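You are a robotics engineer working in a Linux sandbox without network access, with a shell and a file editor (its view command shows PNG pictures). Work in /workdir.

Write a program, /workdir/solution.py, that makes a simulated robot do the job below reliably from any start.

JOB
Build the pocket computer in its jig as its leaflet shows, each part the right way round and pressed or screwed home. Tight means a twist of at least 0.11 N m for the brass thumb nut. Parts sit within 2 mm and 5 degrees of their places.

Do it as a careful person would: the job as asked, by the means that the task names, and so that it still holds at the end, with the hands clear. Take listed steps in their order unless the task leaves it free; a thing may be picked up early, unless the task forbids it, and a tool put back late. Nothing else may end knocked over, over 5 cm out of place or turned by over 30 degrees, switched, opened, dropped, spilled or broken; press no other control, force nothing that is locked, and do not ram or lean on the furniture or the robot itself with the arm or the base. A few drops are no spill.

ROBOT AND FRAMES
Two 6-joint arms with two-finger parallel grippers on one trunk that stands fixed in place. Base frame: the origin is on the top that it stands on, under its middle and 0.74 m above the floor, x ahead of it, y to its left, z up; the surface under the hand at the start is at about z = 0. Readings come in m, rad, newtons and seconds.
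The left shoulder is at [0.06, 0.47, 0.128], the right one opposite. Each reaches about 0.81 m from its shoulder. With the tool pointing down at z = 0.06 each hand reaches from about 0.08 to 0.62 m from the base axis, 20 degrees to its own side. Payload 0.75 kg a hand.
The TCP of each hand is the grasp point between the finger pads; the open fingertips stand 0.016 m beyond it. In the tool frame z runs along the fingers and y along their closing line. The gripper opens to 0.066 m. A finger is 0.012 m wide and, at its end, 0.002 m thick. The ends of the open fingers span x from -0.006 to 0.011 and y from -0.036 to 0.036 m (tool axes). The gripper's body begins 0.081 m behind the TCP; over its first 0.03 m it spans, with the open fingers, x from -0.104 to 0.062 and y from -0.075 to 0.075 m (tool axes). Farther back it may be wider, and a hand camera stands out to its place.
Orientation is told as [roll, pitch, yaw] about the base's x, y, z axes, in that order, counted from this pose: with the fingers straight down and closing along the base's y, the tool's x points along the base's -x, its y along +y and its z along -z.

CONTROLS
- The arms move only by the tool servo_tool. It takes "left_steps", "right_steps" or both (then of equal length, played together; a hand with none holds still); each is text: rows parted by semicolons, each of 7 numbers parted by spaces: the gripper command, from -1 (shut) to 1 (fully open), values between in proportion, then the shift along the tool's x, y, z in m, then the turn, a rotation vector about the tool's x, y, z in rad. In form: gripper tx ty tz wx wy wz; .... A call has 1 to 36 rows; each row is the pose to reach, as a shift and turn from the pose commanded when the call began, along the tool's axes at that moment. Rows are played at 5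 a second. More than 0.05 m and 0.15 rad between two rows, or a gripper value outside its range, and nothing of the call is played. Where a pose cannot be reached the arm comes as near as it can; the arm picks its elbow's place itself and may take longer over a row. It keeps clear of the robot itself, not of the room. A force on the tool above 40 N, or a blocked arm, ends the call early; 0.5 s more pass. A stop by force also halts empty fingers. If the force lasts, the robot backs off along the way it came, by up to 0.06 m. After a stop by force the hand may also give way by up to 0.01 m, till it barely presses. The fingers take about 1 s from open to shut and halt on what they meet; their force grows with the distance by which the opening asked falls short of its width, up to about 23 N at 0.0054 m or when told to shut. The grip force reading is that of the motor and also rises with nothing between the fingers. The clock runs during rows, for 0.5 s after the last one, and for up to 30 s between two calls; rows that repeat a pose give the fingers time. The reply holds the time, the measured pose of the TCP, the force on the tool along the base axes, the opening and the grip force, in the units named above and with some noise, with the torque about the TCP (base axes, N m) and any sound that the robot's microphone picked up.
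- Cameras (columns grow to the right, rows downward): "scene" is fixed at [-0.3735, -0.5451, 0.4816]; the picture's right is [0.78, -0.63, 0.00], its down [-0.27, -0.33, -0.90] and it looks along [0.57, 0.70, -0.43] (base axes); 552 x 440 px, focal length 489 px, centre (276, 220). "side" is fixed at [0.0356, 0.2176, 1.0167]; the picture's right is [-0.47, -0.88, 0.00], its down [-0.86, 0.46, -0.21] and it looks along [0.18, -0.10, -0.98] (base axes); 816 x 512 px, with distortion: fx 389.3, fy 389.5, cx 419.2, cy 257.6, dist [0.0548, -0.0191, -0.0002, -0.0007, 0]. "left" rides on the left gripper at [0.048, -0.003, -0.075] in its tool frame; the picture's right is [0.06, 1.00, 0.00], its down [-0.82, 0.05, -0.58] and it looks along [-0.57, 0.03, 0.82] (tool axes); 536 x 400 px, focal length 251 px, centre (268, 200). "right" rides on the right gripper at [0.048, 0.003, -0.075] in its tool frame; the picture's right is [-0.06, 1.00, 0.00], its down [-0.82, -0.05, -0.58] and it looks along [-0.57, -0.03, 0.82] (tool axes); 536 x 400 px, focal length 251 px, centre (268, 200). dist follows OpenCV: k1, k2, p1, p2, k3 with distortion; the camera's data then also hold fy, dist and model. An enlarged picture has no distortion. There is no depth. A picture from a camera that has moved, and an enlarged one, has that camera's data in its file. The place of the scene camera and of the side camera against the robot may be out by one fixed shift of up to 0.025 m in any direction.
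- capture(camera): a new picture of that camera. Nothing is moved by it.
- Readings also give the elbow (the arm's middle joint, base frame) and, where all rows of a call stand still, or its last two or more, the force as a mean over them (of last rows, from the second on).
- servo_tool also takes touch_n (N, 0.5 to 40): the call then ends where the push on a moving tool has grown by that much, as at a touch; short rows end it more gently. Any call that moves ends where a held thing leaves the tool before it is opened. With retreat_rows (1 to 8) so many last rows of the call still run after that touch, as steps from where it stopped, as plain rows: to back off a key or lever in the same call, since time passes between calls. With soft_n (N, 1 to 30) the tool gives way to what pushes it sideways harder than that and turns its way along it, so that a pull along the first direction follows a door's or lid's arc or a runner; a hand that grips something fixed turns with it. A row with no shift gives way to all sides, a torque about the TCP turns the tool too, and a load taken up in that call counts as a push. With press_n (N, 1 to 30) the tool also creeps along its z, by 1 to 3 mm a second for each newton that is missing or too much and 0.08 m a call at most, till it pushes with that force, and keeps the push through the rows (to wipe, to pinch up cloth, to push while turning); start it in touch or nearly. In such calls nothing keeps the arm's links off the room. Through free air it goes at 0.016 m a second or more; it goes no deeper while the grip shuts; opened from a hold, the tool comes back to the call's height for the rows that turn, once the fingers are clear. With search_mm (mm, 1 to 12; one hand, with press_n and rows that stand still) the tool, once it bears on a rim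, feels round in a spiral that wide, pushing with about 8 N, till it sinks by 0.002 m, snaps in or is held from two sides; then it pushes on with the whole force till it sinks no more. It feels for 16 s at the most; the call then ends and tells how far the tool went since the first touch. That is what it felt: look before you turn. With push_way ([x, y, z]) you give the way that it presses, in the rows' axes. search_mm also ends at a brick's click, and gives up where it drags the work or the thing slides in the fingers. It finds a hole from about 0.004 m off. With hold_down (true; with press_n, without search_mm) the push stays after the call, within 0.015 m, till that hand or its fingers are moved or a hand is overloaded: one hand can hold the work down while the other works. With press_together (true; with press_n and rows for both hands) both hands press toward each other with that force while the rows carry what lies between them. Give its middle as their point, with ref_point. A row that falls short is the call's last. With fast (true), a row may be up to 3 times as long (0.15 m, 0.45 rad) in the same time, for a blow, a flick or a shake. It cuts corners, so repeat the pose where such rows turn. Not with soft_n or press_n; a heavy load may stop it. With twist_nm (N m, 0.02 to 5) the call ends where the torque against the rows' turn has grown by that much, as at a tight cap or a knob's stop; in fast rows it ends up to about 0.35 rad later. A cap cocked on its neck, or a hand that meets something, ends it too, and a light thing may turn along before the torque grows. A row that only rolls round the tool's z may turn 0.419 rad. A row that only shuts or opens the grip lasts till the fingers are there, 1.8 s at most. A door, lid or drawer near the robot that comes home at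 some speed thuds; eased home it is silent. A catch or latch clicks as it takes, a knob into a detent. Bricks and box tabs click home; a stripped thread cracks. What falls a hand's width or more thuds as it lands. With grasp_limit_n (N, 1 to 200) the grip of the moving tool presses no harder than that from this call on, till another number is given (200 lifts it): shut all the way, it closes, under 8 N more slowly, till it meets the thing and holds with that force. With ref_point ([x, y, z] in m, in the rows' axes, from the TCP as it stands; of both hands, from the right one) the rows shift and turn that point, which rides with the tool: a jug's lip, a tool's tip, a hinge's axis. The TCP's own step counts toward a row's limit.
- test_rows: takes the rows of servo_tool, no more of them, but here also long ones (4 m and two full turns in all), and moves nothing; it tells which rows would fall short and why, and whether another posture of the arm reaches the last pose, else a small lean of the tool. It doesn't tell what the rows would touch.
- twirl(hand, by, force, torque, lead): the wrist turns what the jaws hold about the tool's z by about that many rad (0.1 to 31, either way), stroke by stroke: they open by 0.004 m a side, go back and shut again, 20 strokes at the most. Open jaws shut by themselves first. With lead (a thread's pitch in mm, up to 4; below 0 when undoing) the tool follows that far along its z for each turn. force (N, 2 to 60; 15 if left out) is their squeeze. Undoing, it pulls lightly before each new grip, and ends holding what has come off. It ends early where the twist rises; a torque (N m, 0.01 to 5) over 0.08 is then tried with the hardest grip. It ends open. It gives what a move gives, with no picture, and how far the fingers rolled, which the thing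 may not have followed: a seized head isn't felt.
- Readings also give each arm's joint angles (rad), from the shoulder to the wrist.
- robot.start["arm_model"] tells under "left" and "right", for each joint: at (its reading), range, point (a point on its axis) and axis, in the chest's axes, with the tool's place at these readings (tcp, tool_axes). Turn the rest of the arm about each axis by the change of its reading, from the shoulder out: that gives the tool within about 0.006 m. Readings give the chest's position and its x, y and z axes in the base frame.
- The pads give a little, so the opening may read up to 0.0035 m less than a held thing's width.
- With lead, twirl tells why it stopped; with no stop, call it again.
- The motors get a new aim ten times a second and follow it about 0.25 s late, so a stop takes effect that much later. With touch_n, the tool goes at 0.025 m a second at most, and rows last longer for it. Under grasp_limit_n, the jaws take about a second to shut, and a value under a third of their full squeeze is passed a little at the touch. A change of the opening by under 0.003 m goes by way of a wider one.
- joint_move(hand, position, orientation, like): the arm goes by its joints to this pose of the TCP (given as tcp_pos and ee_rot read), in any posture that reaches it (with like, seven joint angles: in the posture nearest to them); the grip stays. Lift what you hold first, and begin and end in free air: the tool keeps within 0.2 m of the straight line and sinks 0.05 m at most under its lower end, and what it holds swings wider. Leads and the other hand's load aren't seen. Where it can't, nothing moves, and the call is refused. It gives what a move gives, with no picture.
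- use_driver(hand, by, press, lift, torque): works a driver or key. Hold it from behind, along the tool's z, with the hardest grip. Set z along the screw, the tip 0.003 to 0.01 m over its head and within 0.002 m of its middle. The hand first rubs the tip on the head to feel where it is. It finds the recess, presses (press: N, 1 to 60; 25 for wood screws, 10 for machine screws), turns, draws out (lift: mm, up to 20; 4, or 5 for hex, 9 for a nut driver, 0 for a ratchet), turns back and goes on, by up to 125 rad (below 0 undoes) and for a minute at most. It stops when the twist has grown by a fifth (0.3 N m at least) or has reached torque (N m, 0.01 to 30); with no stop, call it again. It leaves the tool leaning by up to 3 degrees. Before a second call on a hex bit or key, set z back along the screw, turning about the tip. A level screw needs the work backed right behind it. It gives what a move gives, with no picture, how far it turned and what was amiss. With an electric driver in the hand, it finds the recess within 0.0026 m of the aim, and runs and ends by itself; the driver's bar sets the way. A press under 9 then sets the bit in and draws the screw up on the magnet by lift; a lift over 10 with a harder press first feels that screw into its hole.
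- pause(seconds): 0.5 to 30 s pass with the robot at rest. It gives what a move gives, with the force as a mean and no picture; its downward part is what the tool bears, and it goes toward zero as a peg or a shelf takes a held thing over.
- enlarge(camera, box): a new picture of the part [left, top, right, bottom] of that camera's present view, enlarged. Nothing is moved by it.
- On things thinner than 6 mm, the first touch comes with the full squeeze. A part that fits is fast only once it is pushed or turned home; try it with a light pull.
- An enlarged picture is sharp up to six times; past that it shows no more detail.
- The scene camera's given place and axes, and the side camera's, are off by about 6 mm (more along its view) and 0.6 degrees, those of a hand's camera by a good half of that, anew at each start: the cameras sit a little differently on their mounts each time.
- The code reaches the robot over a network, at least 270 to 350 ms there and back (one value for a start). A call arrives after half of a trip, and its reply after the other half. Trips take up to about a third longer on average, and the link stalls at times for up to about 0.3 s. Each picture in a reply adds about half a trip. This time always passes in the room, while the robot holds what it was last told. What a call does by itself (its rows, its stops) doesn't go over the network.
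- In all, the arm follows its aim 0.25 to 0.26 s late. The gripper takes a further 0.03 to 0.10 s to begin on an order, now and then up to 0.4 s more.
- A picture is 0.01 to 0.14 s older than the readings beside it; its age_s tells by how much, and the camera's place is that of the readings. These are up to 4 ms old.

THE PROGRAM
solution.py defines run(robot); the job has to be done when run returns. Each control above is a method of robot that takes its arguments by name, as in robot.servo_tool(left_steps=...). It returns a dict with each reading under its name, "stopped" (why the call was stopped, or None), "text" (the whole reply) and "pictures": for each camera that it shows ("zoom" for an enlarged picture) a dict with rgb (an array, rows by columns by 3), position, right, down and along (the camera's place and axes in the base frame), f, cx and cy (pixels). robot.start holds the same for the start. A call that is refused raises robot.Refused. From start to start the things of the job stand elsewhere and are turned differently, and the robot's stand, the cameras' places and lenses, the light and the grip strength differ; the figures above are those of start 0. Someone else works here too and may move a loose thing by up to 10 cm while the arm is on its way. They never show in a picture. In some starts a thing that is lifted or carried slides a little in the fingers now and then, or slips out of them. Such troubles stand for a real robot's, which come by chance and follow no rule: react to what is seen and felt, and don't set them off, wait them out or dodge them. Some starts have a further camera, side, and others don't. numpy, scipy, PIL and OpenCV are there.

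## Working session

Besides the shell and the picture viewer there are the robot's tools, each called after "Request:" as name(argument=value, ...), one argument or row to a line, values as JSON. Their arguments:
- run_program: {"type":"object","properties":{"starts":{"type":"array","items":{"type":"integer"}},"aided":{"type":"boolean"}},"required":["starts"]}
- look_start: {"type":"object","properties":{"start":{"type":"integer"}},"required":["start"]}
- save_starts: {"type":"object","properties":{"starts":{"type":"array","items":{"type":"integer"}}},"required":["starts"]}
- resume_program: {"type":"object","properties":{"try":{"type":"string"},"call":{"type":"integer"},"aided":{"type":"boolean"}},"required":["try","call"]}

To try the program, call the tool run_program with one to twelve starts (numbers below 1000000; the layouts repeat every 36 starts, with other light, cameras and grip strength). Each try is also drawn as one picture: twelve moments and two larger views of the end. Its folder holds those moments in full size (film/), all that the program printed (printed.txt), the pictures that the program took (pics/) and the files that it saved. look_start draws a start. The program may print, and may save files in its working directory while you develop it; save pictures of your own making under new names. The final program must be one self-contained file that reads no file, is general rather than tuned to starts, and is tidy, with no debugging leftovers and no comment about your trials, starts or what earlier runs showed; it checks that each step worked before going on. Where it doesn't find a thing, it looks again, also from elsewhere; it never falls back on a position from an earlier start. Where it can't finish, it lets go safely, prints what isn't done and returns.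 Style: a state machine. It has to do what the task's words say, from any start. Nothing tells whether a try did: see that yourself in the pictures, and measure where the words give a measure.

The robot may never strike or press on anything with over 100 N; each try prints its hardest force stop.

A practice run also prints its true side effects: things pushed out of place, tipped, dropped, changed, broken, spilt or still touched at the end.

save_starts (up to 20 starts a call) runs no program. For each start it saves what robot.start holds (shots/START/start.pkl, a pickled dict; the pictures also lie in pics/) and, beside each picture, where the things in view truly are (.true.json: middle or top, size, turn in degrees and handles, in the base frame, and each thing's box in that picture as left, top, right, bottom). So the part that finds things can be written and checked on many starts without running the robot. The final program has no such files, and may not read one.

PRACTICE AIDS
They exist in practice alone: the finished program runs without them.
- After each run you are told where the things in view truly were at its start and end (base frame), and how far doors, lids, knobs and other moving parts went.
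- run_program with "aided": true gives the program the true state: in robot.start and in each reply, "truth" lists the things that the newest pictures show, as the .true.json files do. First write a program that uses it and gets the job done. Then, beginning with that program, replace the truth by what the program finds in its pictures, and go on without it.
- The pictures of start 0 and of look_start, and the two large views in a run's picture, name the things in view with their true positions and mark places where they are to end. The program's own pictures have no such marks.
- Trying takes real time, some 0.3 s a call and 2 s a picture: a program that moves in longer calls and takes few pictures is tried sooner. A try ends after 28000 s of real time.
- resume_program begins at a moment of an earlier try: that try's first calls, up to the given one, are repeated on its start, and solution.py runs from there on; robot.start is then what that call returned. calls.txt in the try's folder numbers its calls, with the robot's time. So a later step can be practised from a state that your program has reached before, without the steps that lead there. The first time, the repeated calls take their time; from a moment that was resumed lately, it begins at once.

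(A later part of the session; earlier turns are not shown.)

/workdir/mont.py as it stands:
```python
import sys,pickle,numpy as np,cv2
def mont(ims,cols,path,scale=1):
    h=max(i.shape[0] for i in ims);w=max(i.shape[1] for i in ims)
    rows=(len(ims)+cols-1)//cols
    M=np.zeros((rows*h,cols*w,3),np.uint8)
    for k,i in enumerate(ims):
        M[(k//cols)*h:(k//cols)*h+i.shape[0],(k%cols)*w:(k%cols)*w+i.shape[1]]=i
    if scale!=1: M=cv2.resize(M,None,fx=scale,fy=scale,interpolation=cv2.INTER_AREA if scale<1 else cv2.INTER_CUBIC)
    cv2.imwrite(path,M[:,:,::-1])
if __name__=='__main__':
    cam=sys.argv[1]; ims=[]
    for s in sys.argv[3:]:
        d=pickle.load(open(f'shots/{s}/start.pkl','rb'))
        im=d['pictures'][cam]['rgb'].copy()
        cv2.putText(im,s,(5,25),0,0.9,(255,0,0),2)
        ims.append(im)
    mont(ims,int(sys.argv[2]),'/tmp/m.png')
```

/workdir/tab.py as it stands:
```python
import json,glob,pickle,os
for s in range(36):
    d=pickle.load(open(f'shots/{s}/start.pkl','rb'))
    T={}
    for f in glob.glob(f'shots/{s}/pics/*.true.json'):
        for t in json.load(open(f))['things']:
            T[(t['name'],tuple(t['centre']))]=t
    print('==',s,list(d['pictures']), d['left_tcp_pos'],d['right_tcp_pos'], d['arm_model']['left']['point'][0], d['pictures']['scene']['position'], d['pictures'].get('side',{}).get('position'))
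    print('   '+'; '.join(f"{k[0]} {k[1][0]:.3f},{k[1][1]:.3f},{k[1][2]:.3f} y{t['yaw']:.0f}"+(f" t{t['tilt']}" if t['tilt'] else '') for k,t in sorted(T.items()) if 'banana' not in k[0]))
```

View /workdir/runs/003_start7/pics/001_zoom.png

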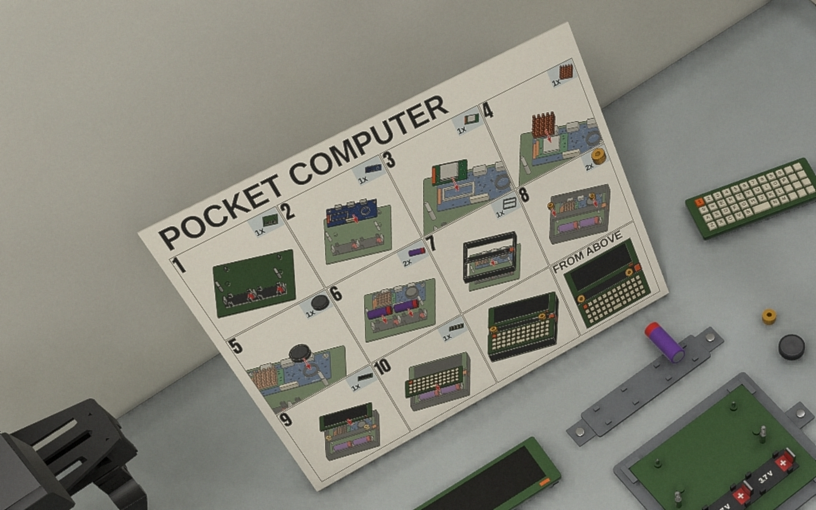

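```bash
cd /workdir; python3 -c "
from mont import *
ims=[cv2.imread(f'runs/003_start7/pics/{i:03d}_zoom.png')[:,:,::-1] for i in (2,3,4,5,6,7)]
mont(ims,2,'/tmp/m.png')
ims=[cv2.imread(f'runs/003_start7/pics/{i:03d}_zoom.png')[:,:,::-1] for i in (8,9,11,12,14,15)]
mont(ims,2,'/tmp/m2.png')
"
```

```text
(no output)
```

View /tmp/m.png

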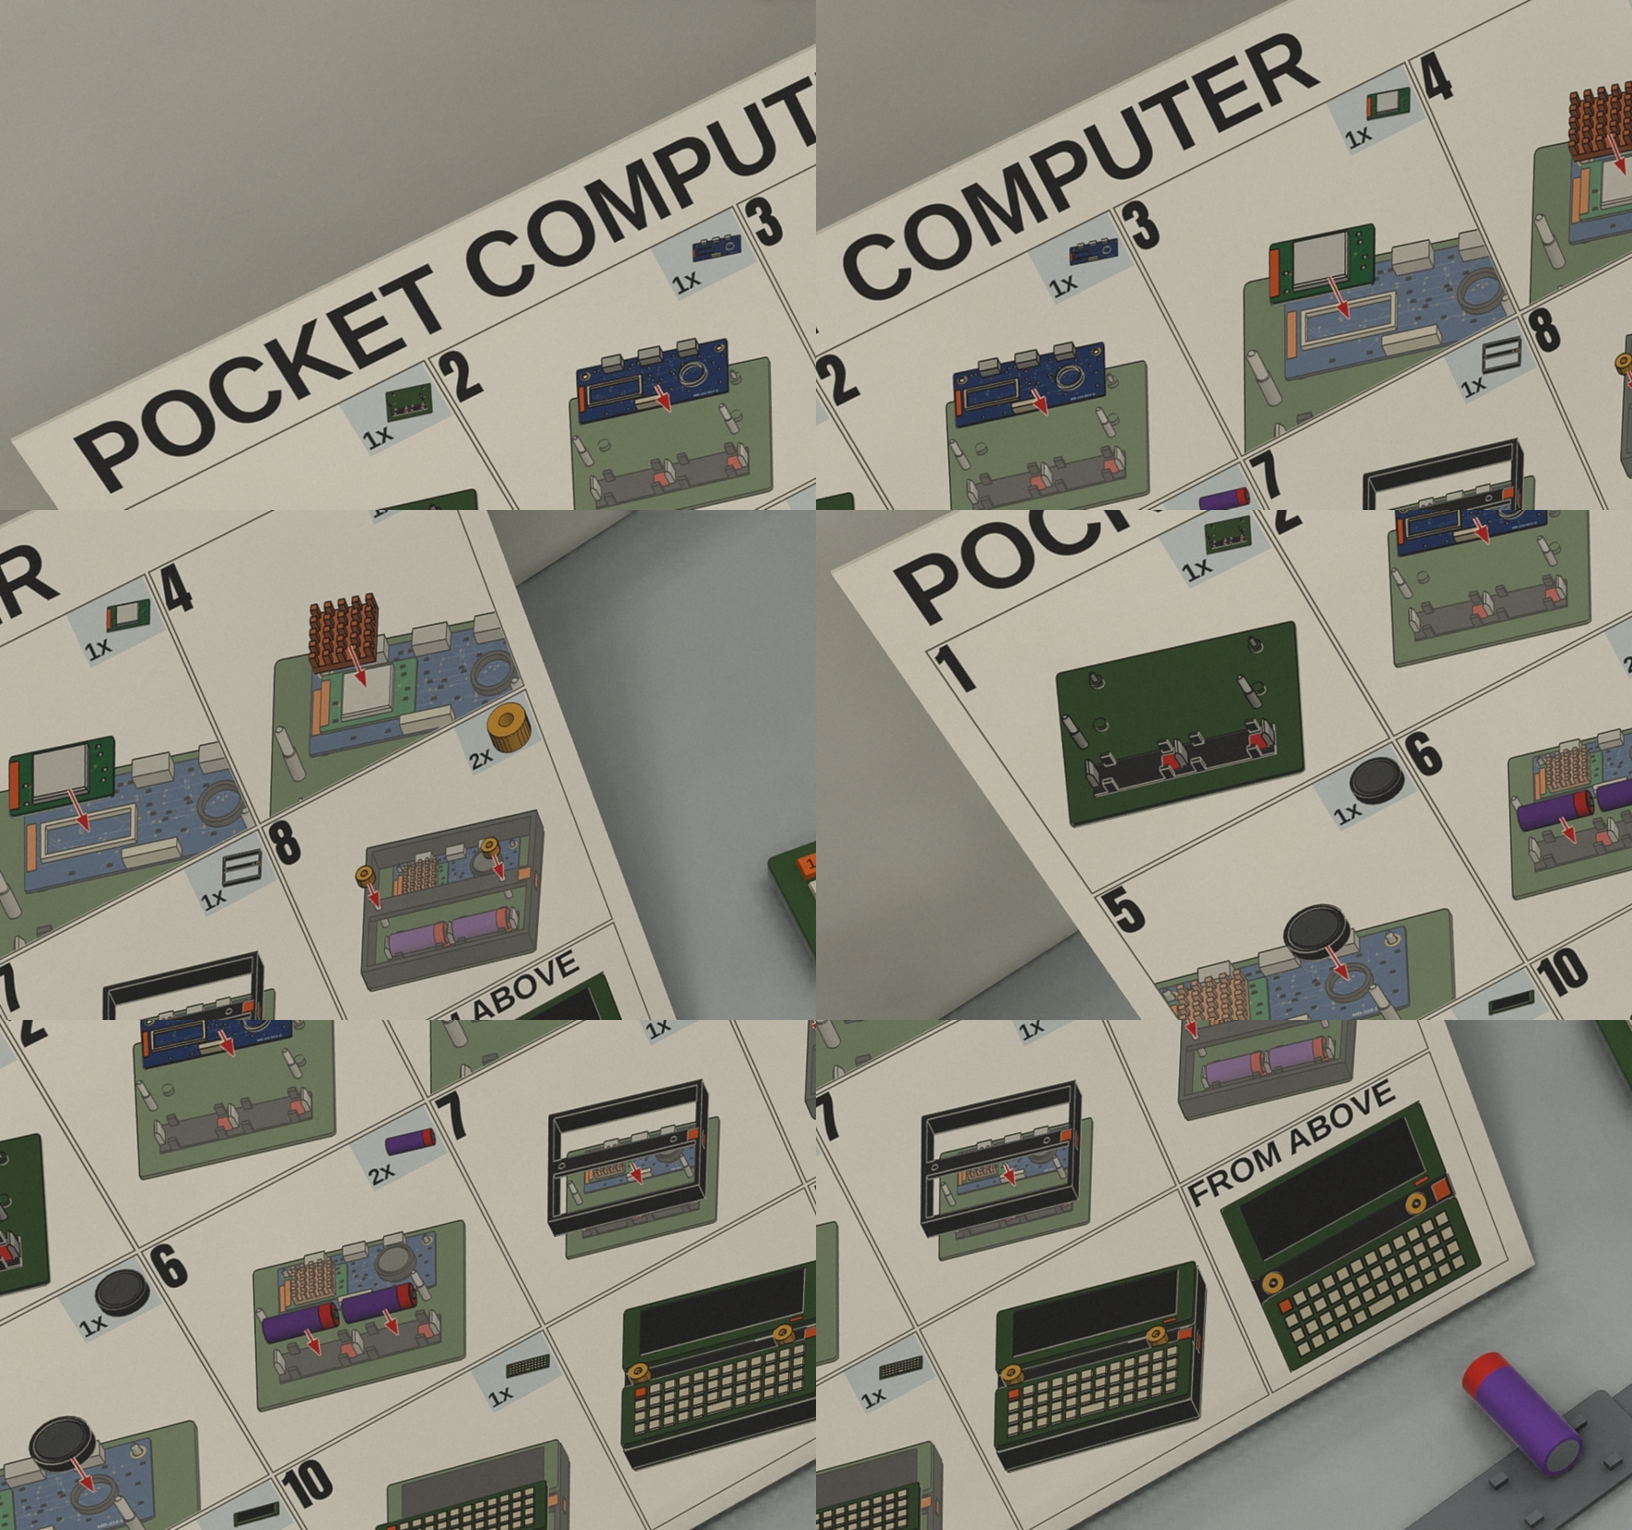

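View /tmp/m2.png

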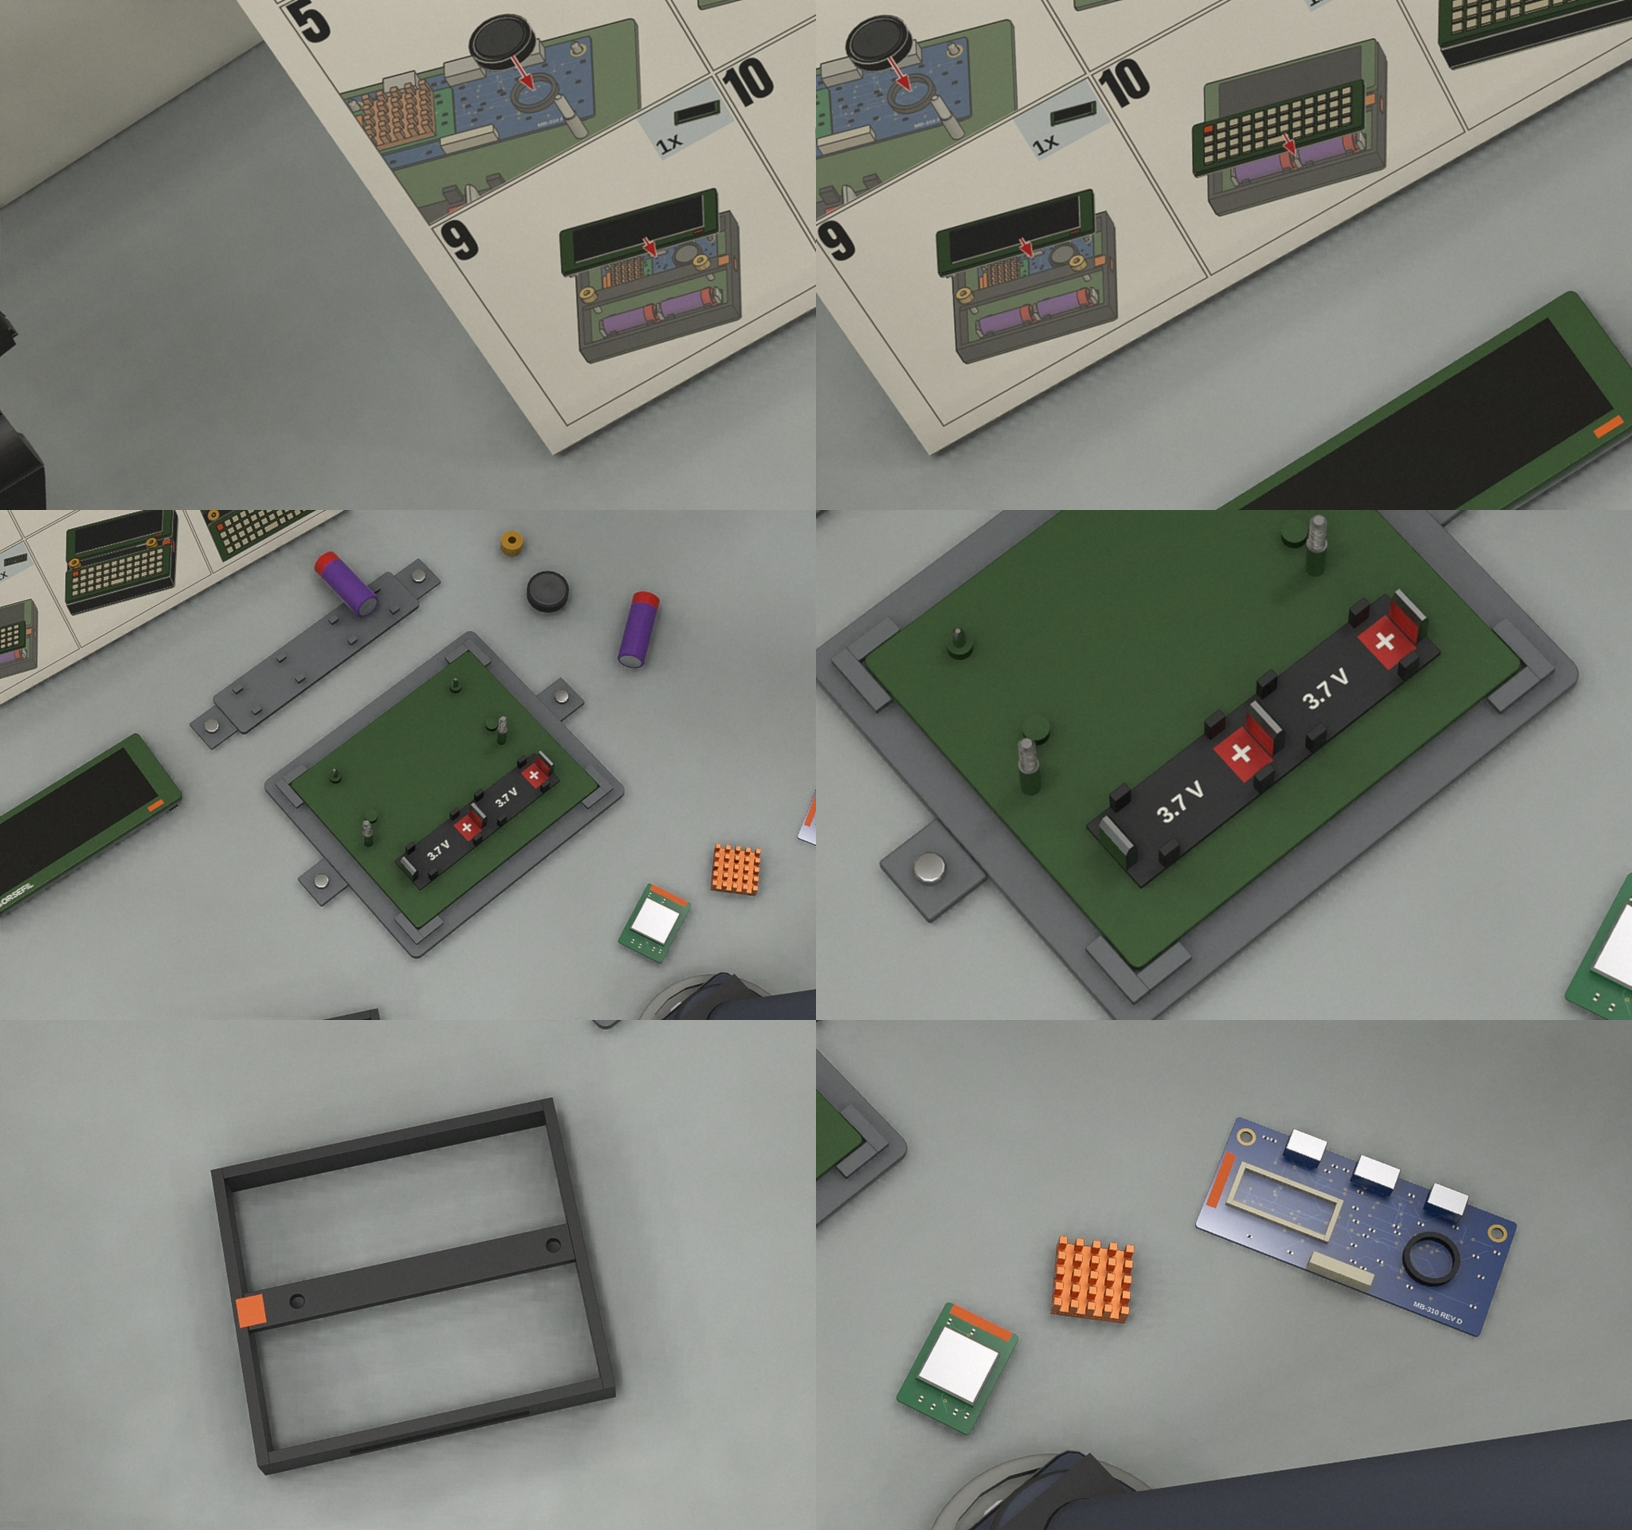

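```bash
cd /workdir
cat > solution.py <<'E'
import numpy as np, cv2, time, os, sys
from scipy.spatial.transform import Rotation as Rot
R0=np.diag([-1.,1,-1])
def Rof(e): return Rot.from_euler('xyz',e).as_matrix()@R0
def run(robot):
    print(os.getcwd(), sys.version, os.listdir('.'), os.path.exists('/workdir/tab.py'), os.cpu_count())
    print([a for a in dir(robot) if not a.startswith('_')])
    st={'r':robot.start}
    def pose(h): 
        r=st['r']; return np.array(r[h+'_tcp_pos']),Rof(r[h+'_ee_rot'])
    def rel(h,dp,dR,g=1,hold=0,vmax=0.04,**kw):
        p,R=pose(h)
        t=R.T@dp; w=R.T@dR
        n=int(max(1,np.ceil(np.linalg.norm(t)/vmax),np.ceil(np.linalg.norm(w)/0.14)))
        rows=[[g,*(t*k/n),*(w*k/n)] for k in range(1,n+1)]
        rows+=[rows[-1]]*hold
        s=';'.join(' '.join(f'{v:.5f}' for v in r) for r in rows)
        t0=time.time()
        st['r']=r=robot.servo_tool(**{h+'_steps':s},**kw)
        print(f'{time.time()-t0:.1f}s t={r["time_s"]}',h,r[h+'_tcp_pos'],r[h+'_ee_rot'],r[h+'_force'],r[h+'_moment'],r[h+'_joint angles'],r['stopped'],list(r.get('pictures',{})))
    def goto(h,P,e,**kw):
        p,R=pose(h)
        rel(h,np.array(P)-p,Rot.from_matrix(Rof(e)@R.T).as_rotvec(),**kw)
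    goto('left',[0.3,0.2,0.2],[0,0,0])
    print(st['r']['text']); print({k:v for k,v in st['r'].items() if k not in('text','pictures')})
    goto('left',[0.245,0.0,0.12],[0,0,-1.57])
    for i in range(4): goto('left',[0.245,0.0,0.12],[0,0,-1.57])
    t0=time.time(); r=robot.capture(camera='left'); print(time.time()-t0, r['text'],list(r))
    z=np.zeros(3)
    for ax in range(3):
        for sg in (1,-1):
            print('axis',ax,sg)
            for i in range(6):
                d=np.zeros(3); d[ax]=sg*0.001
                rel('left',d,z)
    print(robot.test_rows(left_steps='1 0.5 0 0 0 0 0')['text'])
    print(robot.pause(seconds=1)['text'])
E
```

```text
(no output)
```

Request:
run_program(
  starts=[7],
)

```text
start 7: the program ran to its end; ended at 48 s after 45 calls; force stops 0; side effects: none; picture: runs/004_start7/film.png
truly, at the start (base frame, m): main board middle [0.037, -0.196, 0.005], turned -154.0 degrees; round speaker middle [0.308, -0.143, 0.006], turned -58.0 degrees; middle frame middle [0.132, 0.224, 0.012], turned 63.0 degrees; processor module middle [0.092, -0.041, 0.004], turned 112.0 degrees; copper heat sink middle [0.085, -0.103, 0.005], turned 42.0 degrees; lithium cell middle [0.398, -0.043, 0.012], turned -2.0 degrees; lithium cell middle [0.249, -0.171, 0.009], turned -55.0 degrees; brass thumb nut middle [0.353, -0.151, 0.006], turned 57.0 degrees; brass thumb nut middle [0.231, -0.398, 0.006], turned -145.0 degrees; screen unit middle [0.378, 0.204, 0.006], turned -94.0 degrees; keyboard unit middle [0.48, -0.24, 0.006], turned -106.0 degrees; yellow banana plug middle [0.241, -0.458, 0.006], turned -1.0 degrees; black banana plug middle [0.305, -0.483, 0.006], turned -1.0 degrees; red banana plug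 middle [0.175, -0.438, 0.006], turned -1.0 degrees; dock leaflet middle [0.448, 0.745, 0.133], turned -90.0 degrees; scorched board middle [0.25, 0.605, 0.008], turned -97.0 degrees
truly, at the end (base frame, m): main board middle [0.037, -0.196, 0.005], turned -154.0 degrees; round speaker middle [0.308, -0.143, 0.006], turned -58.0 degrees; middle frame middle [0.132, 0.224, 0.012], turned 63.0 degrees; processor module middle [0.092, -0.041, 0.004], turned 112.0 degrees; copper heat sink middle [0.085, -0.103, 0.005], turned 42.0 degrees; lithium cell middle [0.398, -0.043, 0.012], turned -2.0 degrees; lithium cell middle [0.249, -0.171, 0.009], turned -55.0 degrees; brass thumb nut middle [0.353, -0.151, 0.006], turned 57.0 degrees; brass thumb nut middle [0.231, -0.398, 0.006], turned -145.0 degrees; screen unit middle [0.378, 0.204, 0.006], turned -94.0 degrees; keyboard unit middle [0.48, -0.24, 0.006], turned -106.0 degrees; back shell middle [0.245, 0.0, 0.023], turned -90.0 degrees; yellow banana plug middle [0.241, -0.458, 0.006], turned -1.0 degrees; black banana plug middle [0.305, -0.483, 0.006], turned -1.0 degrees; pocket computer leaflet middle [0.565, 0.11, 0.133], turned -96.0 degrees; red banana plug middle [0.175, -0.438, 0.006], turned -1.0 degrees
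1.571] [-3.2, 9.9, -1.7] [-0.09, 0.03, -0.08] [1.197, 0.531, 0.0, 1.122, 0.0, 1.473, -0.375] None []
0.8s t=36.9 left [0.2448, -0.0004, 0.1336] [0.005, -0.016, -1.571] [-3.2, 9.0, -2.0] [-0.1, 0.0, -0.07] [1.197, 0.531, 0.0, 1.119, 0.0, 1.477, -0.375] None []
0.8s t=37.9 left [0.2448, -0.0009, 0.1346] [0.005, -0.016, -1.571] [-2.9, 9.7, -2.8] [-0.12, 0.01, -0.07] [1.197, 0.531, 0.0, 1.115, 0.0, 1.48, -0.375] None []
0.8s t=38.9 left [0.2447, -0.0008, 0.1351] [0.005, -0.016, -1.571] [-3.5, 8.7, -3.9] [-0.08, -0.03, -0.04] [1.197, 0.531, 0.0, 1.114, 0.0, 1.482, -0.375] None []
0.8s t=39.9 left [0.2448, -0.001, 0.1371] [0.007, -0.016, -1.571] [-3.1, 8.5, -3.0] [-0.07, -0.03, -0.09] [1.197, 0.531, 0.0, 1.107, 0.0, 1.487, -0.374] None []
axis 2 -1
0.8s t=40.9 left [0.2449, -0.0017, 0.137] [0.007, -0.019, -1.571] [0.6, -1.4, 1.9] [0.1, 0.06, -0.11] [1.197, 0.531, 0.0, 1.107, 0.0, 1.484, -0.374] None []
1.3s t=41.9 left [0.245, -0.0019, 0.1369] [0.007, -0.021, -1.571] [0.4, 1.7, 0.5] [0.08, 0.04, -0.1] [1.197, 0.531, 0.0, 1.107, 0.0, 1.482, -0.374] None []
0.8s t=42.9 left [0.2453, -0.0024, 0.1365] [0.009, -0.024, -1.571] [1.4, -3.8, 2.7] [0.11, 0.08, -0.08] [1.197, 0.531, 0.0, 1.108, 0.0, 1.478, -0.374] None []
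0.8s t=43.9 left [0.2452, -0.0023, 0.1352] [0.009, -0.022, -1.571] [2.3, -2.7, 2.5] [0.12, 0.07, -0.06] [1.197, 0.531, 0.0, 1.114, 0.0, 1.475, -0.374] None []
0.8s t=44.9 left [0.2448, -0.0019, 0.1338] [0.009, -0.021, -1.571] [0.0, 3.2, 0.4] [-0.01, 0.05, -0.1] [1.197, 0.531, 0.0, 1.117, 0.0, 1.471, -0.374] None []
0.8s t=45.8 left [0.2448, -0.0025, 0.134] [0.009, -0.023, -1.571] [1.9, -2.6, 2.7] [0.04, 0.02, -0.02] [1.197, 0.531, 0.0, 1.117, 0.0, 1.47, -0.374] None []
every row is in reach
time_s: 47.9
left_tcp_pos: [0.2447, -0.0024, 0.1336]
left_ee_rot: [0.009, -0.023, -1.571]
left_force: [0.8, -3.1, 2.5]
left_mean force: [1.42, -3.13, 2.52]
left_moment: [0.11, 0.04, -0.07]
left_grip_width: 0.0659
left_grasp_force: 0.0
left_joint angles: [1.197, 0.531, 0.0, 1.119, 0.0, 1.468, -0.374]
left_elbow: [0.1339, 0.2809, 0.3569]
right_tcp_pos: [0.2993, -0.3452, 0.2995]
right_ee_rot: [-0.003, 0.014, 0.003]
right_force: [-0.3, 0.1, 0.7]
right_mean force: [0.18, 0.03, 0.04]
right_moment: [0.03, 0.03, -0.01]
right_grip_width: 0.0659
right_grasp_force: 0.0
right_joint angles: [0.478, -0.262, 0.0, 1.611, 0.003, 1.806, 0.475]
right_elbow: [0.042, -0.4792, 0.4329]
chest position: [-0.0001, -0.0001, 0.1279]
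chest axes: [[1.0, 0.0, 0.0], [0.0, 1.0, 0.0], [0.0, 0.0, 1.0]]
```

```bash
cd /workdir; cut -c1-260 runs/004_start7/printed.txt | head -75; ls runs/004_start7/pics
```

```text
/workdir/runs/004_start7 3.13.15 (main, Aug  5 2026, 12:25:43) [GCC 15.3.0] ['.link', 'solution.py', 'printed.txt', 'pics'] True 2
['Refused', 'start']
1.8s t=2.3 left [0.2996, 0.2045, 0.1984] [0.016, 0.002, -0.006] [-4.0, 5.5, -2.1] [0.05, 0.07, -0.12] [0.841, 0.007, 0.0, 1.663, -0.009, 1.485, 0.838] None []
time_s: 2.3
left_tcp_pos: [0.2996, 0.2045, 0.1984]
left_ee_rot: [0.016, 0.002, -0.006]
left_force: [-4.0, 5.5, -2.1]
left_moment: [0.05, 0.07, -0.12]
left_grip_width: 0.0659
left_grasp_force: 0.0
left_joint angles: [0.841, 0.007, 0.0, 1.663, -0.009, 1.485, 0.838]
left_elbow: [0.1011, 0.4239, 0.428]
right_tcp_pos: [0.2994, -0.3453, 0.2992]
right_ee_rot: [-0.005, 0.016, 0.002]
right_force: [1.2, 1.5, 0.3]
right_moment: [-0.04, 0.05, -0.02]
right_grip_width: 0.0659
right_grasp_force: 0.1
right_joint angles: [0.478, -0.26, 0.0, 1.611, 0.003, 1.808, 0.476]
right_elbow: [0.042, -0.4792, 0.4329]
left joints allow a turn about the tool's z of: [3.84, -2.094]
chest position: [-0.0001, -0.0001, 0.1279]
chest axes: [[1.0, 0.0, 0.0], [0.0, 1.0, 0.0], [0.0, 0.0, 1.0]]
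{'stopped': None, 'time_s': 2.3, 'left_tcp_pos': [0.2996, 0.2045, 0.1984], 'left_ee_rot': [0.016, 0.002, -0.006], 'left_force': [-4.0, 5.5, -2.1], 'left_moment': [0.05, 0.07, -0.12], 'left_grip_width': 0.0659, 'left_grasp_force': 0.0, 'left_joint angles': [0.8
2.4s t=5.5 left [0.2505, -0.0014, 0.1195] [0.011, 0.005, -1.55] [-3.4, 10.8, -2.3] [-0.04, -0.13, 0.07] [1.19, 0.562, 0.0, 1.112, -0.012, 1.47, -0.358] None []
1.3s t=6.5 left [0.2466, -0.0016, 0.114] [0.0, 0.005, -1.576] [4.0, -10.3, 1.0] [0.09, -0.01, 0.11] [1.196, 0.564, 0.0, 1.127, -0.002, 1.457, -0.382] None []
0.8s t=7.5 left [0.2439, -0.0002, 0.1166] [-0.005, 0.005, -1.578] [6.1, -12.4, 0.2] [-0.02, -0.05, -0.11] [1.197, 0.555, 0.0, 1.134, 0.002, 1.461, -0.382] None []
0.8s t=8.5 left [0.2439, 0.001, 0.117] [-0.003, 0.012, -1.569] [3.0, -5.3, -1.9] [-0.09, 0.01, -0.08] [1.197, 0.553, 0.0, 1.134, -0.002, 1.466, -0.372] None []
0.8s t=9.5 left [0.2436, 0.0007, 0.1202] [-0.001, 0.005, -1.569] [-0.1, -1.0, -3.4] [-0.04, -0.11, -0.06] [1.197, 0.546, 0.0, 1.134, 0.0, 1.466, -0.372] None []
0.9772140979766846 taken ['stopped', 'text', 'taken', 'pictures']
axis 0 1
0.9s t=10.9 left [0.2438, -0.0, 0.1228] [-0.002, 0.002, -1.569] [-1.0, 1.1, -3.8] [-0.07, -0.08, 0.04] [1.197, 0.546, 0.0, 1.127, 0.0, 1.47, -0.372] None []
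1.2s t=11.9 left [0.2439, -0.0003, 0.1234] [0.0, 0.0, -1.569] [-1.4, 0.9, -3.8] [-0.05, -0.08, 0.04] [1.197, 0.546, 0.0, 1.126, 0.0, 1.471, -0.372] None []
0.8s t=12.9 left [0.2444, -0.0018, 0.1262] [0.002, -0.005, -1.569] [-2.7, 4.5, -3.0] [-0.04, -0.12, 0.14] [1.197, 0.546, 0.0, 1.117, 0.0, 1.475, -0.372] None []
0.8s t=13.9 left [0.2447, -0.0021, 0.127] [0.002, -0.007, -1.569] [-2.0, 5.6, -2.5] [-0.09, -0.1, 0.1] [1.197, 0.546, 0.0, 1.114, 0.0, 1.475, -0.372] None []
0.8s t=14.9 left [0.2449, -0.0022, 0.1274] [0.002, -0.009, -1.569] [-2.9, 5.7, -2.9] [-0.05, -0.07, 0.12] [1.197, 0.546, 0.0, 1.114, 0.0, 1.475, -0.374] None []
0.8s t=15.9 left [0.2461, -0.0031, 0.1291] [0.004, -0.012, -1.569] [-3.0, 8.2, -2.1] [-0.1, -0.05, 0.14] [1.196, 0.546, 0.0, 1.107, 0.0, 1.477, -0.375] None []
axis 0 -1
0.8s t=16.9 left [0.2464, -0.0036, 0.1295] [0.005, -0.016, -1.571] [-0.5, -0.6, -1.3] [0.09, 0.09, 0.12] [1.196, 0.546, 0.0, 1.107, 0.0, 1.475, -0.375] None []
1.3s t=17.9 left [0.2464, -0.0036, 0.1295] [0.005, -0.016, -1.571] [-0.6, -0.5, 0.6] [0.04, 0.07, 0.05] [1.196, 0.546, 0.0, 1.107, 0.0, 1.475, -0.375] None []
0.8s t=18.9 left [0.2465, -0.0037, 0.1294] [0.005, -0.016, -1.571] [3.1, -6.2, 2.3] [0.08, 0.0, 0.02] [1.196, 0.546, 0.0, 1.107, 0.0, 1.473, -0.375] None []
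0.7s t=19.9 left [0.2465, -0.0032, 0.1285] [0.005, -0.016, -1.571] [2.3, -4.9, 0.0] [-0.02, 0.07, -0.03] [1.196, 0.546, 0.0, 1.11, 0.0, 1.471, -0.375] None []
0.8s t=20.9 left [0.2465, -0.0032, 0.1285] [0.005, -0.016, -1.571] [2.1, -4.7, 0.1] [-0.05, 0.0, -0.03] [1.196, 0.546, 0.0, 1.11, 0.0, 1.471, -0.375] None []
0.8s t=21.9 left [0.2459, -0.0025, 0.1266] [0.004, -0.01, -1.571] [5.2, -10.7, 1.7] [0.06, 0.03, -0.06] [1.196, 0.546, 0.0, 1.117, 0.0, 1.468, -0.375] None []
axis 1 1
0.8s t=22.9 left [0.2457, -0.0019, 0.126] [0.004, -0.01, -1.571] [4.8, -9.1, 1.9] [0.1, 0.02, -0.07] [1.196, 0.545, 0.0, 1.119, 0.0, 1.468, -0.375] None []
1.3s t=23.9 left [0.2451, -0.0003, 0.1232] [0.002, -0.005, -1.571] [5.4, -13.8, 1.6] [0.05, 0.08, -0.04] [1.196, 0.545, 0.0, 1.129, 0.0, 1.463, -0.375] None []
0.8s t=24.9 left [0.2451, -0.0002, 0.1233] [0.002, -0.005, -1.571] [5.9, -11.5, 0.4] [0.07, 0.02, -0.05] [1.196, 0.543, 0.0, 1.131, 0.0, 1.463, -0.375] None []
0.8s t=25.9 left [0.2446, 0.0002, 0.1239] [0.002, -0.005, -1.571] [4.8, -13.4, 1.1] [0.1, 0.02, -0.05] [1.196, 0.539, 0.0, 1.134, 0.0, 1.463, -0.375] None []
0.8s t=26.9 left [0.2442, 0.0016, 0.1237] [0.002, -0.005, -1.571] [5.2, -12.8, 1.1] [0.07, 0.04, 0.01] [1.196, 0.534, 0.0, 1.147, 0.0, 1.456, -0.375] None []
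0.8s t=27.9 left [0.2441, 0.0021, 0.1241] [0.002, -0.007, -1.571] [5.0, -12.9, 0.5] [0.02, 0.03, 0.02] [1.196, 0.531, 0.0, 1.148, 0.0, 1.456, -0.375] None []
axis 1 -1
0.8s t=28.9 left [0.2439, 0.0025, 0.1236] [0.002, -0.007, -1.571] [4.8, -11.8, -0.7] [0.09, 0.05, -0.03] [1.196, 0.531, 0.0, 1.152, 0.0, 1.454, -0.375] None []
1.2s t=29.9 left [0.2439, 0.0026, 0.1237] [0.002, -0.007, -1.571] [2.2, -3.4, -0.9] [0.04, 0.05, -0.04] [1.196, 0.531, 0.0, 1.152, 0.0, 1.454, -0.375] None []
0.8s t=30.9 left [0.2441, 0.0022, 0.1253] [0.002, -0.007, -1.571] [-1.9, 3.7, -2.9] [-0.09, -0.03, -0.01] [1.196, 0.529, 0.0, 1.147, 0.0, 1.459, -0.375] None []
0.8s t=31.9 left [0.2442, 0.0014, 0.1267] [0.004, -0.01, -1.571] [-1.6, 5.4, -3.8] [-0.1, -0.01, -0.07] [1.196, 0.529, 0.0, 1.143, 0.0, 1.459, -0.375] None []
0.8s t=32.9 left [0.2446, 0.0008, 0.1287] [0.005, -0.012, -1.571] [-3.1, 7.0, -2.9] [-0.14, -0.03, -0.05] [1.196, 0.529, 0.0, 1.136, 0.0, 1.463, -0.375] None []
0.7s t=33.9 left [0.245, -0.0003, 0.1314] [0.007, -0.017, -1.571] [-4.3, 10.1, -2.1] [-0.09, -0.02, -0.1] [1.196, 0.529, 0.0, 1.127, 0.0, 1.468, -0.375] None []
axis 2 1
0.7s t=34.9 left [0.2449, -0.0003, 0.1317] [0.007, -0.017, -1.571] [-1.9, 5.3, -1.7] [-0.04, 0.0, -0.08] [1.196, 0.531, 0.0, 1.126, 0.0, 1.47, -0.375] None []
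1.2s t=35.9 left [0.2447, -0.0004, 0.1327] [0.005, -0.016, -1.571] [-3.2, 9.9, -1.7] [-0.09, 0.03, -0.08] [1.197, 0.531, 0.0, 1.122, 0.0, 1.473, -0.375] None []
0.8s t=36.9 left [0.2448, -0.0004, 0.1336] [0.005, -0.016, -1.571] [-3.2, 9.0, -2.0] [-0.1, 0.0, -0.07] [1.197, 0.531, 0.0, 1.119, 0.0, 1.477, -0.375] None []
0.8s t=37.9 left [0.2448, -0.0009, 0.1346] [0.005, -0.016, -1.571] [-2.9, 9.7, -2.8] [-0.12, 0.01, -0.07] [1.197, 0.531, 0.0, 1.115, 0.0, 1.48, -0.375] None []
0.8s t=38.9 left [0.2447, -0.0008, 0.1351] [0.005, -0.016, -1.571] [-3.5, 8.7, -3.9] [-0.08, -0.03, -0.04] [1.197, 0.531, 0.0, 1.114, 0.0, 1.482, -0.375] None []
0.8s t=39.9 left [0.2448, -0.001, 0.1371] [0.007, -0.016, -1.571] [-3.1, 8.5, -3.0] [-0.07, -0.03, -0.09] [1.197, 0.531, 0.0, 1.107, 0.0, 1.487, -0.374] None []
axis 2 -1
0.8s t=40.9 left [0.2449, -0.0017, 0.137] [0.007, -0.019, -1.571] [0.6, -1.4, 1.9] [0.1, 0.06, -0.11] [1.197, 0.531, 0.0, 1.107, 0.0, 1.484, -0.374] None []
1.3s t=41.9 left [0.245, -0.0019, 0.1369] [0.007, -0.021, -1.571] [0.4, 1.7, 0.5] [0.08, 0.04, -0.1] [1.197, 0.531, 0.0, 1.107, 0.0, 1.482, -0.374] None []
0.8s t=42.9 left [0.2453, -0.0024, 0.1365] [0.009, -0.024, -1.571] [1.4, -3.8, 2.7] [0.11, 0.08, -0.08] [1.197, 0.531, 0.0, 1.108, 0.0, 1.478, -0.374] None []
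0.8s t=43.9 left [0.2452, -0.0023, 0.1352] [0.009, -0.022, -1.571] [2.3, -2.7, 2.5] [0.12, 0.07, -0.06] [1.197, 0.531, 0.0, 1.114, 0.0, 1.475, -0.374] None []
0.8s t=44.9 left [0.2448, -0.0019, 0.1338] [0.009, -0.021, -1.571] [0.0, 3.2, 0.4] [-0.01, 0.05, -0.1] [1.197, 0.531, 0.0, 1.117, 0.0, 1.471, -0.374] None []
0.8s t=45.8 left [0.2448, -0.0025, 0.134] [0.009, -0.023, -1.571] [1.9, -2.6, 2.7] [0.04, 0.02, -0.02] [1.197, 0.531, 0.0, 1.117, 0.0, 1.47, -0.374] None []
every row is in reach
time_s: 47.9
left_tcp_pos: [0.2447, -0.0024, 0.1336]
000_left.json
000_left.png
000_right.json
000_right.png
000_scene.json
000_scene.png
000_side.json
000_side.png
008_left.json
008_left.png
```

View /workdir/runs/004_start7/pics/008_left.png

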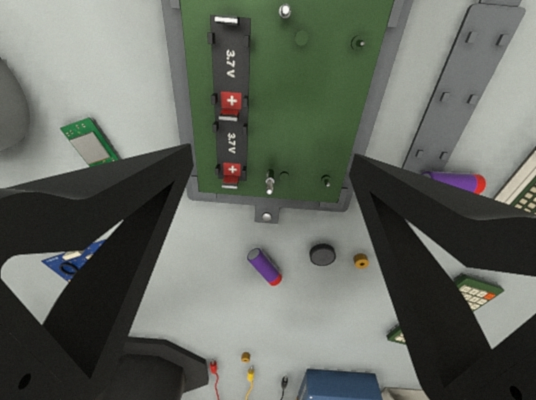

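View /workdir/runs/004_start7/film.png

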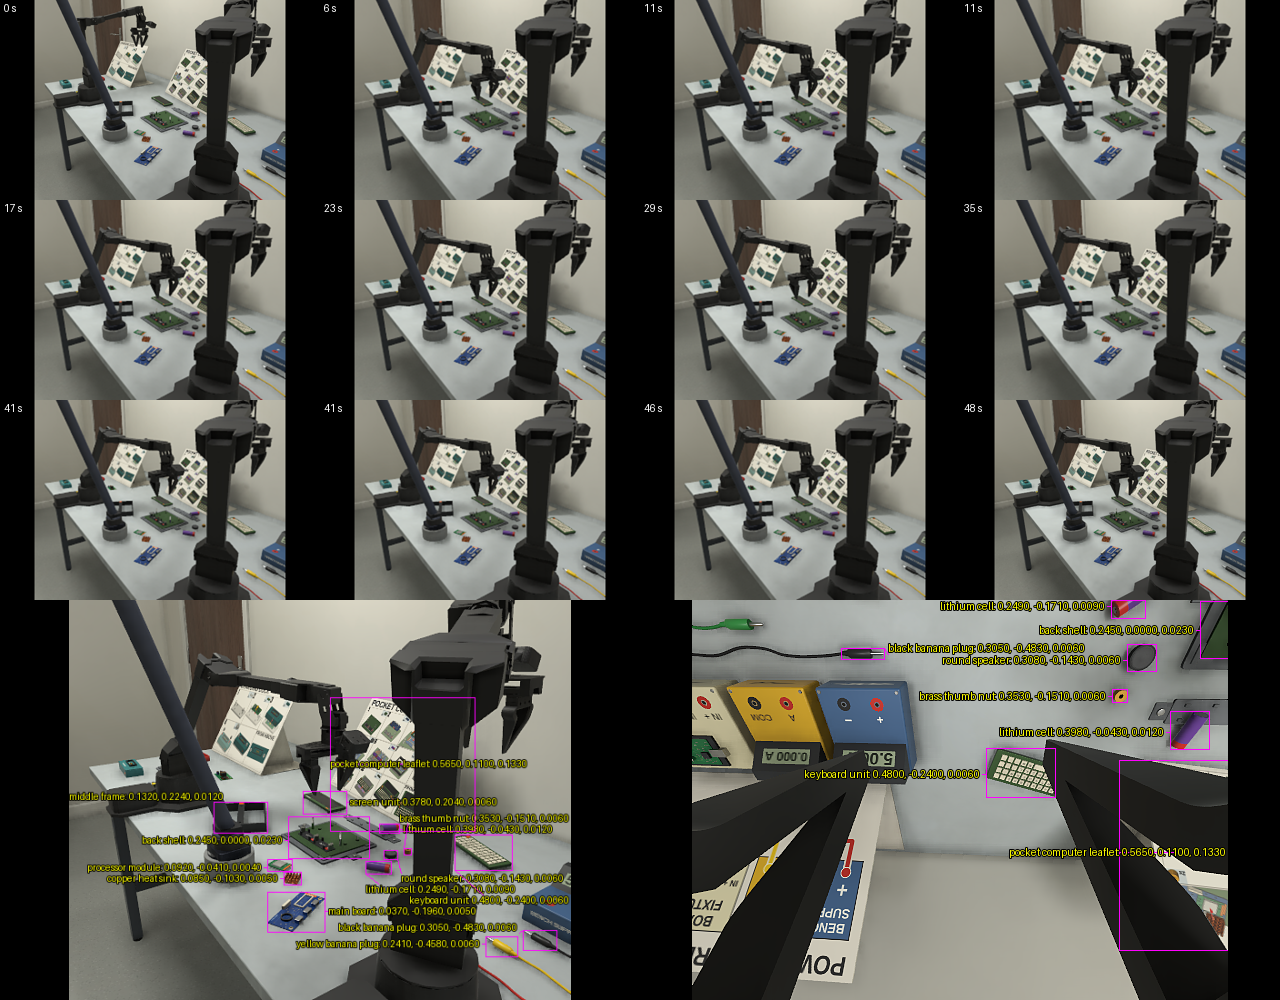

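```bash
cd /workdir; mkdir -p dev; cat > dev/base.py <<'E'
import numpy as np, cv2, time, pickle
from scipy.spatial.transform import Rotation as Rot
R0=np.diag([-1.,1,-1])
def Rof(e): return Rot.from_euler('xyz',e).as_matrix()@R0
def eof(R): return Rot.from_matrix(R@R0).as_euler('xyz')
def T_(R,p):
    T=np.eye(4);T[:3,:3]=R;T[:3,3]=p;return T
def rv(w): return Rot.from_rotvec(w).as_matrix()
def lg(R): return Rot.from_matrix(R).as_rotvec()
inv=np.linalg.inv
class Log:
    """wraps robot; logs every call"""
    def __init__(s,robot):
        s.robot=robot; s.log=[('start',{},robot.start)]; s.start=robot.start; s.Refused=robot.Refused; s.tag=None
    def __getattr__(s,n):
        def f(**k):
            r=getattr(s.robot,n)(**k); s.log.append((n,dict(k,tag=s.tag),r)); return r
        return f
    def save(s): pickle.dump(s.log,open('log.pkl','wb'))
E
cat > solution.py <<'E'
import sys; sys.path.insert(0,'/workdir/dev')
from base import *
def run(robot):
    robot=Log(robot)
    h='left'
    C=[None]
    def jm(p,e):
        r=robot.joint_move(hand=h,position=list(p),orientation=list(e)); C[0]=T_(Rof(e),p); show(r)
    def show(r):
        T=T_(Rof(r[h+'_ee_rot']),r[h+'_tcp_pos'])
        robot.log[-1][1]['cmd']=C[0].copy()
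        print(r['time_s'],np.round((T[:3,3]-C[0][:3,3])*1e3,1),np.round(lg(T[:3,:3]@C[0][:3,:3].T)*1e3),r[h+'_joint angles'],r[h+'_force'],r['stopped'])
    def path(Ts):
        rows=[]
        for T in Ts:
            D=inv(C[0])@T; rows.append([1,*D[:3,3],*lg(D[:3,:3])])
        r=robot.servo_tool(**{h+'_steps':';'.join(' '.join(f'{v:.6f}' for v in r) for r in rows)}); C[0]=Ts[-1]; show(r)
    jm([0.245,0,0.12],[0,0,-1.57])
    A=C[0].copy()
    for i in range(2): show(robot.pause(seconds=3))
    print('zero rows')
    for i in range(6): path([A])
    for ax in (2,1,0):
        print('axis',ax); robot.tag=f'ax{ax}'
        for k in [1,2,3,4,5,6,5,4,3,2,1,0,-1,-2,-3,-4,-5,-6,-5,-4,-3,-2,-1,0]:
            T=A.copy(); T[ax,3]+=k*0.002; path([T])
    for ax in (0,1,2):
        print('rot',ax); robot.tag=f'rot{ax}'
        for k in [1,2,3,2,1,0,-1,-2,-3,-2,-1,0]:
            w=np.zeros(3); w[ax]=k*0.012
            T=A.copy(); T[:3,:3]=rv(w)@A[:3,:3]; path([T])
    print('big loops'); robot.tag='big'
    for i in range(4):
        Ts=[]
        for k in [1,2,3,4,3,2,1,0]:
            T=A.copy(); T[:3,3]+=np.array([0.01,0.03,0.02])*k; T[:3,:3]=rv([0,0,0.1*k])@A[:3,:3]; Ts.append(T)
        path(Ts[:4]); path(Ts[4:]); path([A]*3)
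    jm([0.245,0.1,0.2],[0,0,-1.57])
    jm([0.245,0,0.12],[0,0,-1.57])
    robot.save()
E
```

```text
(no output)
```

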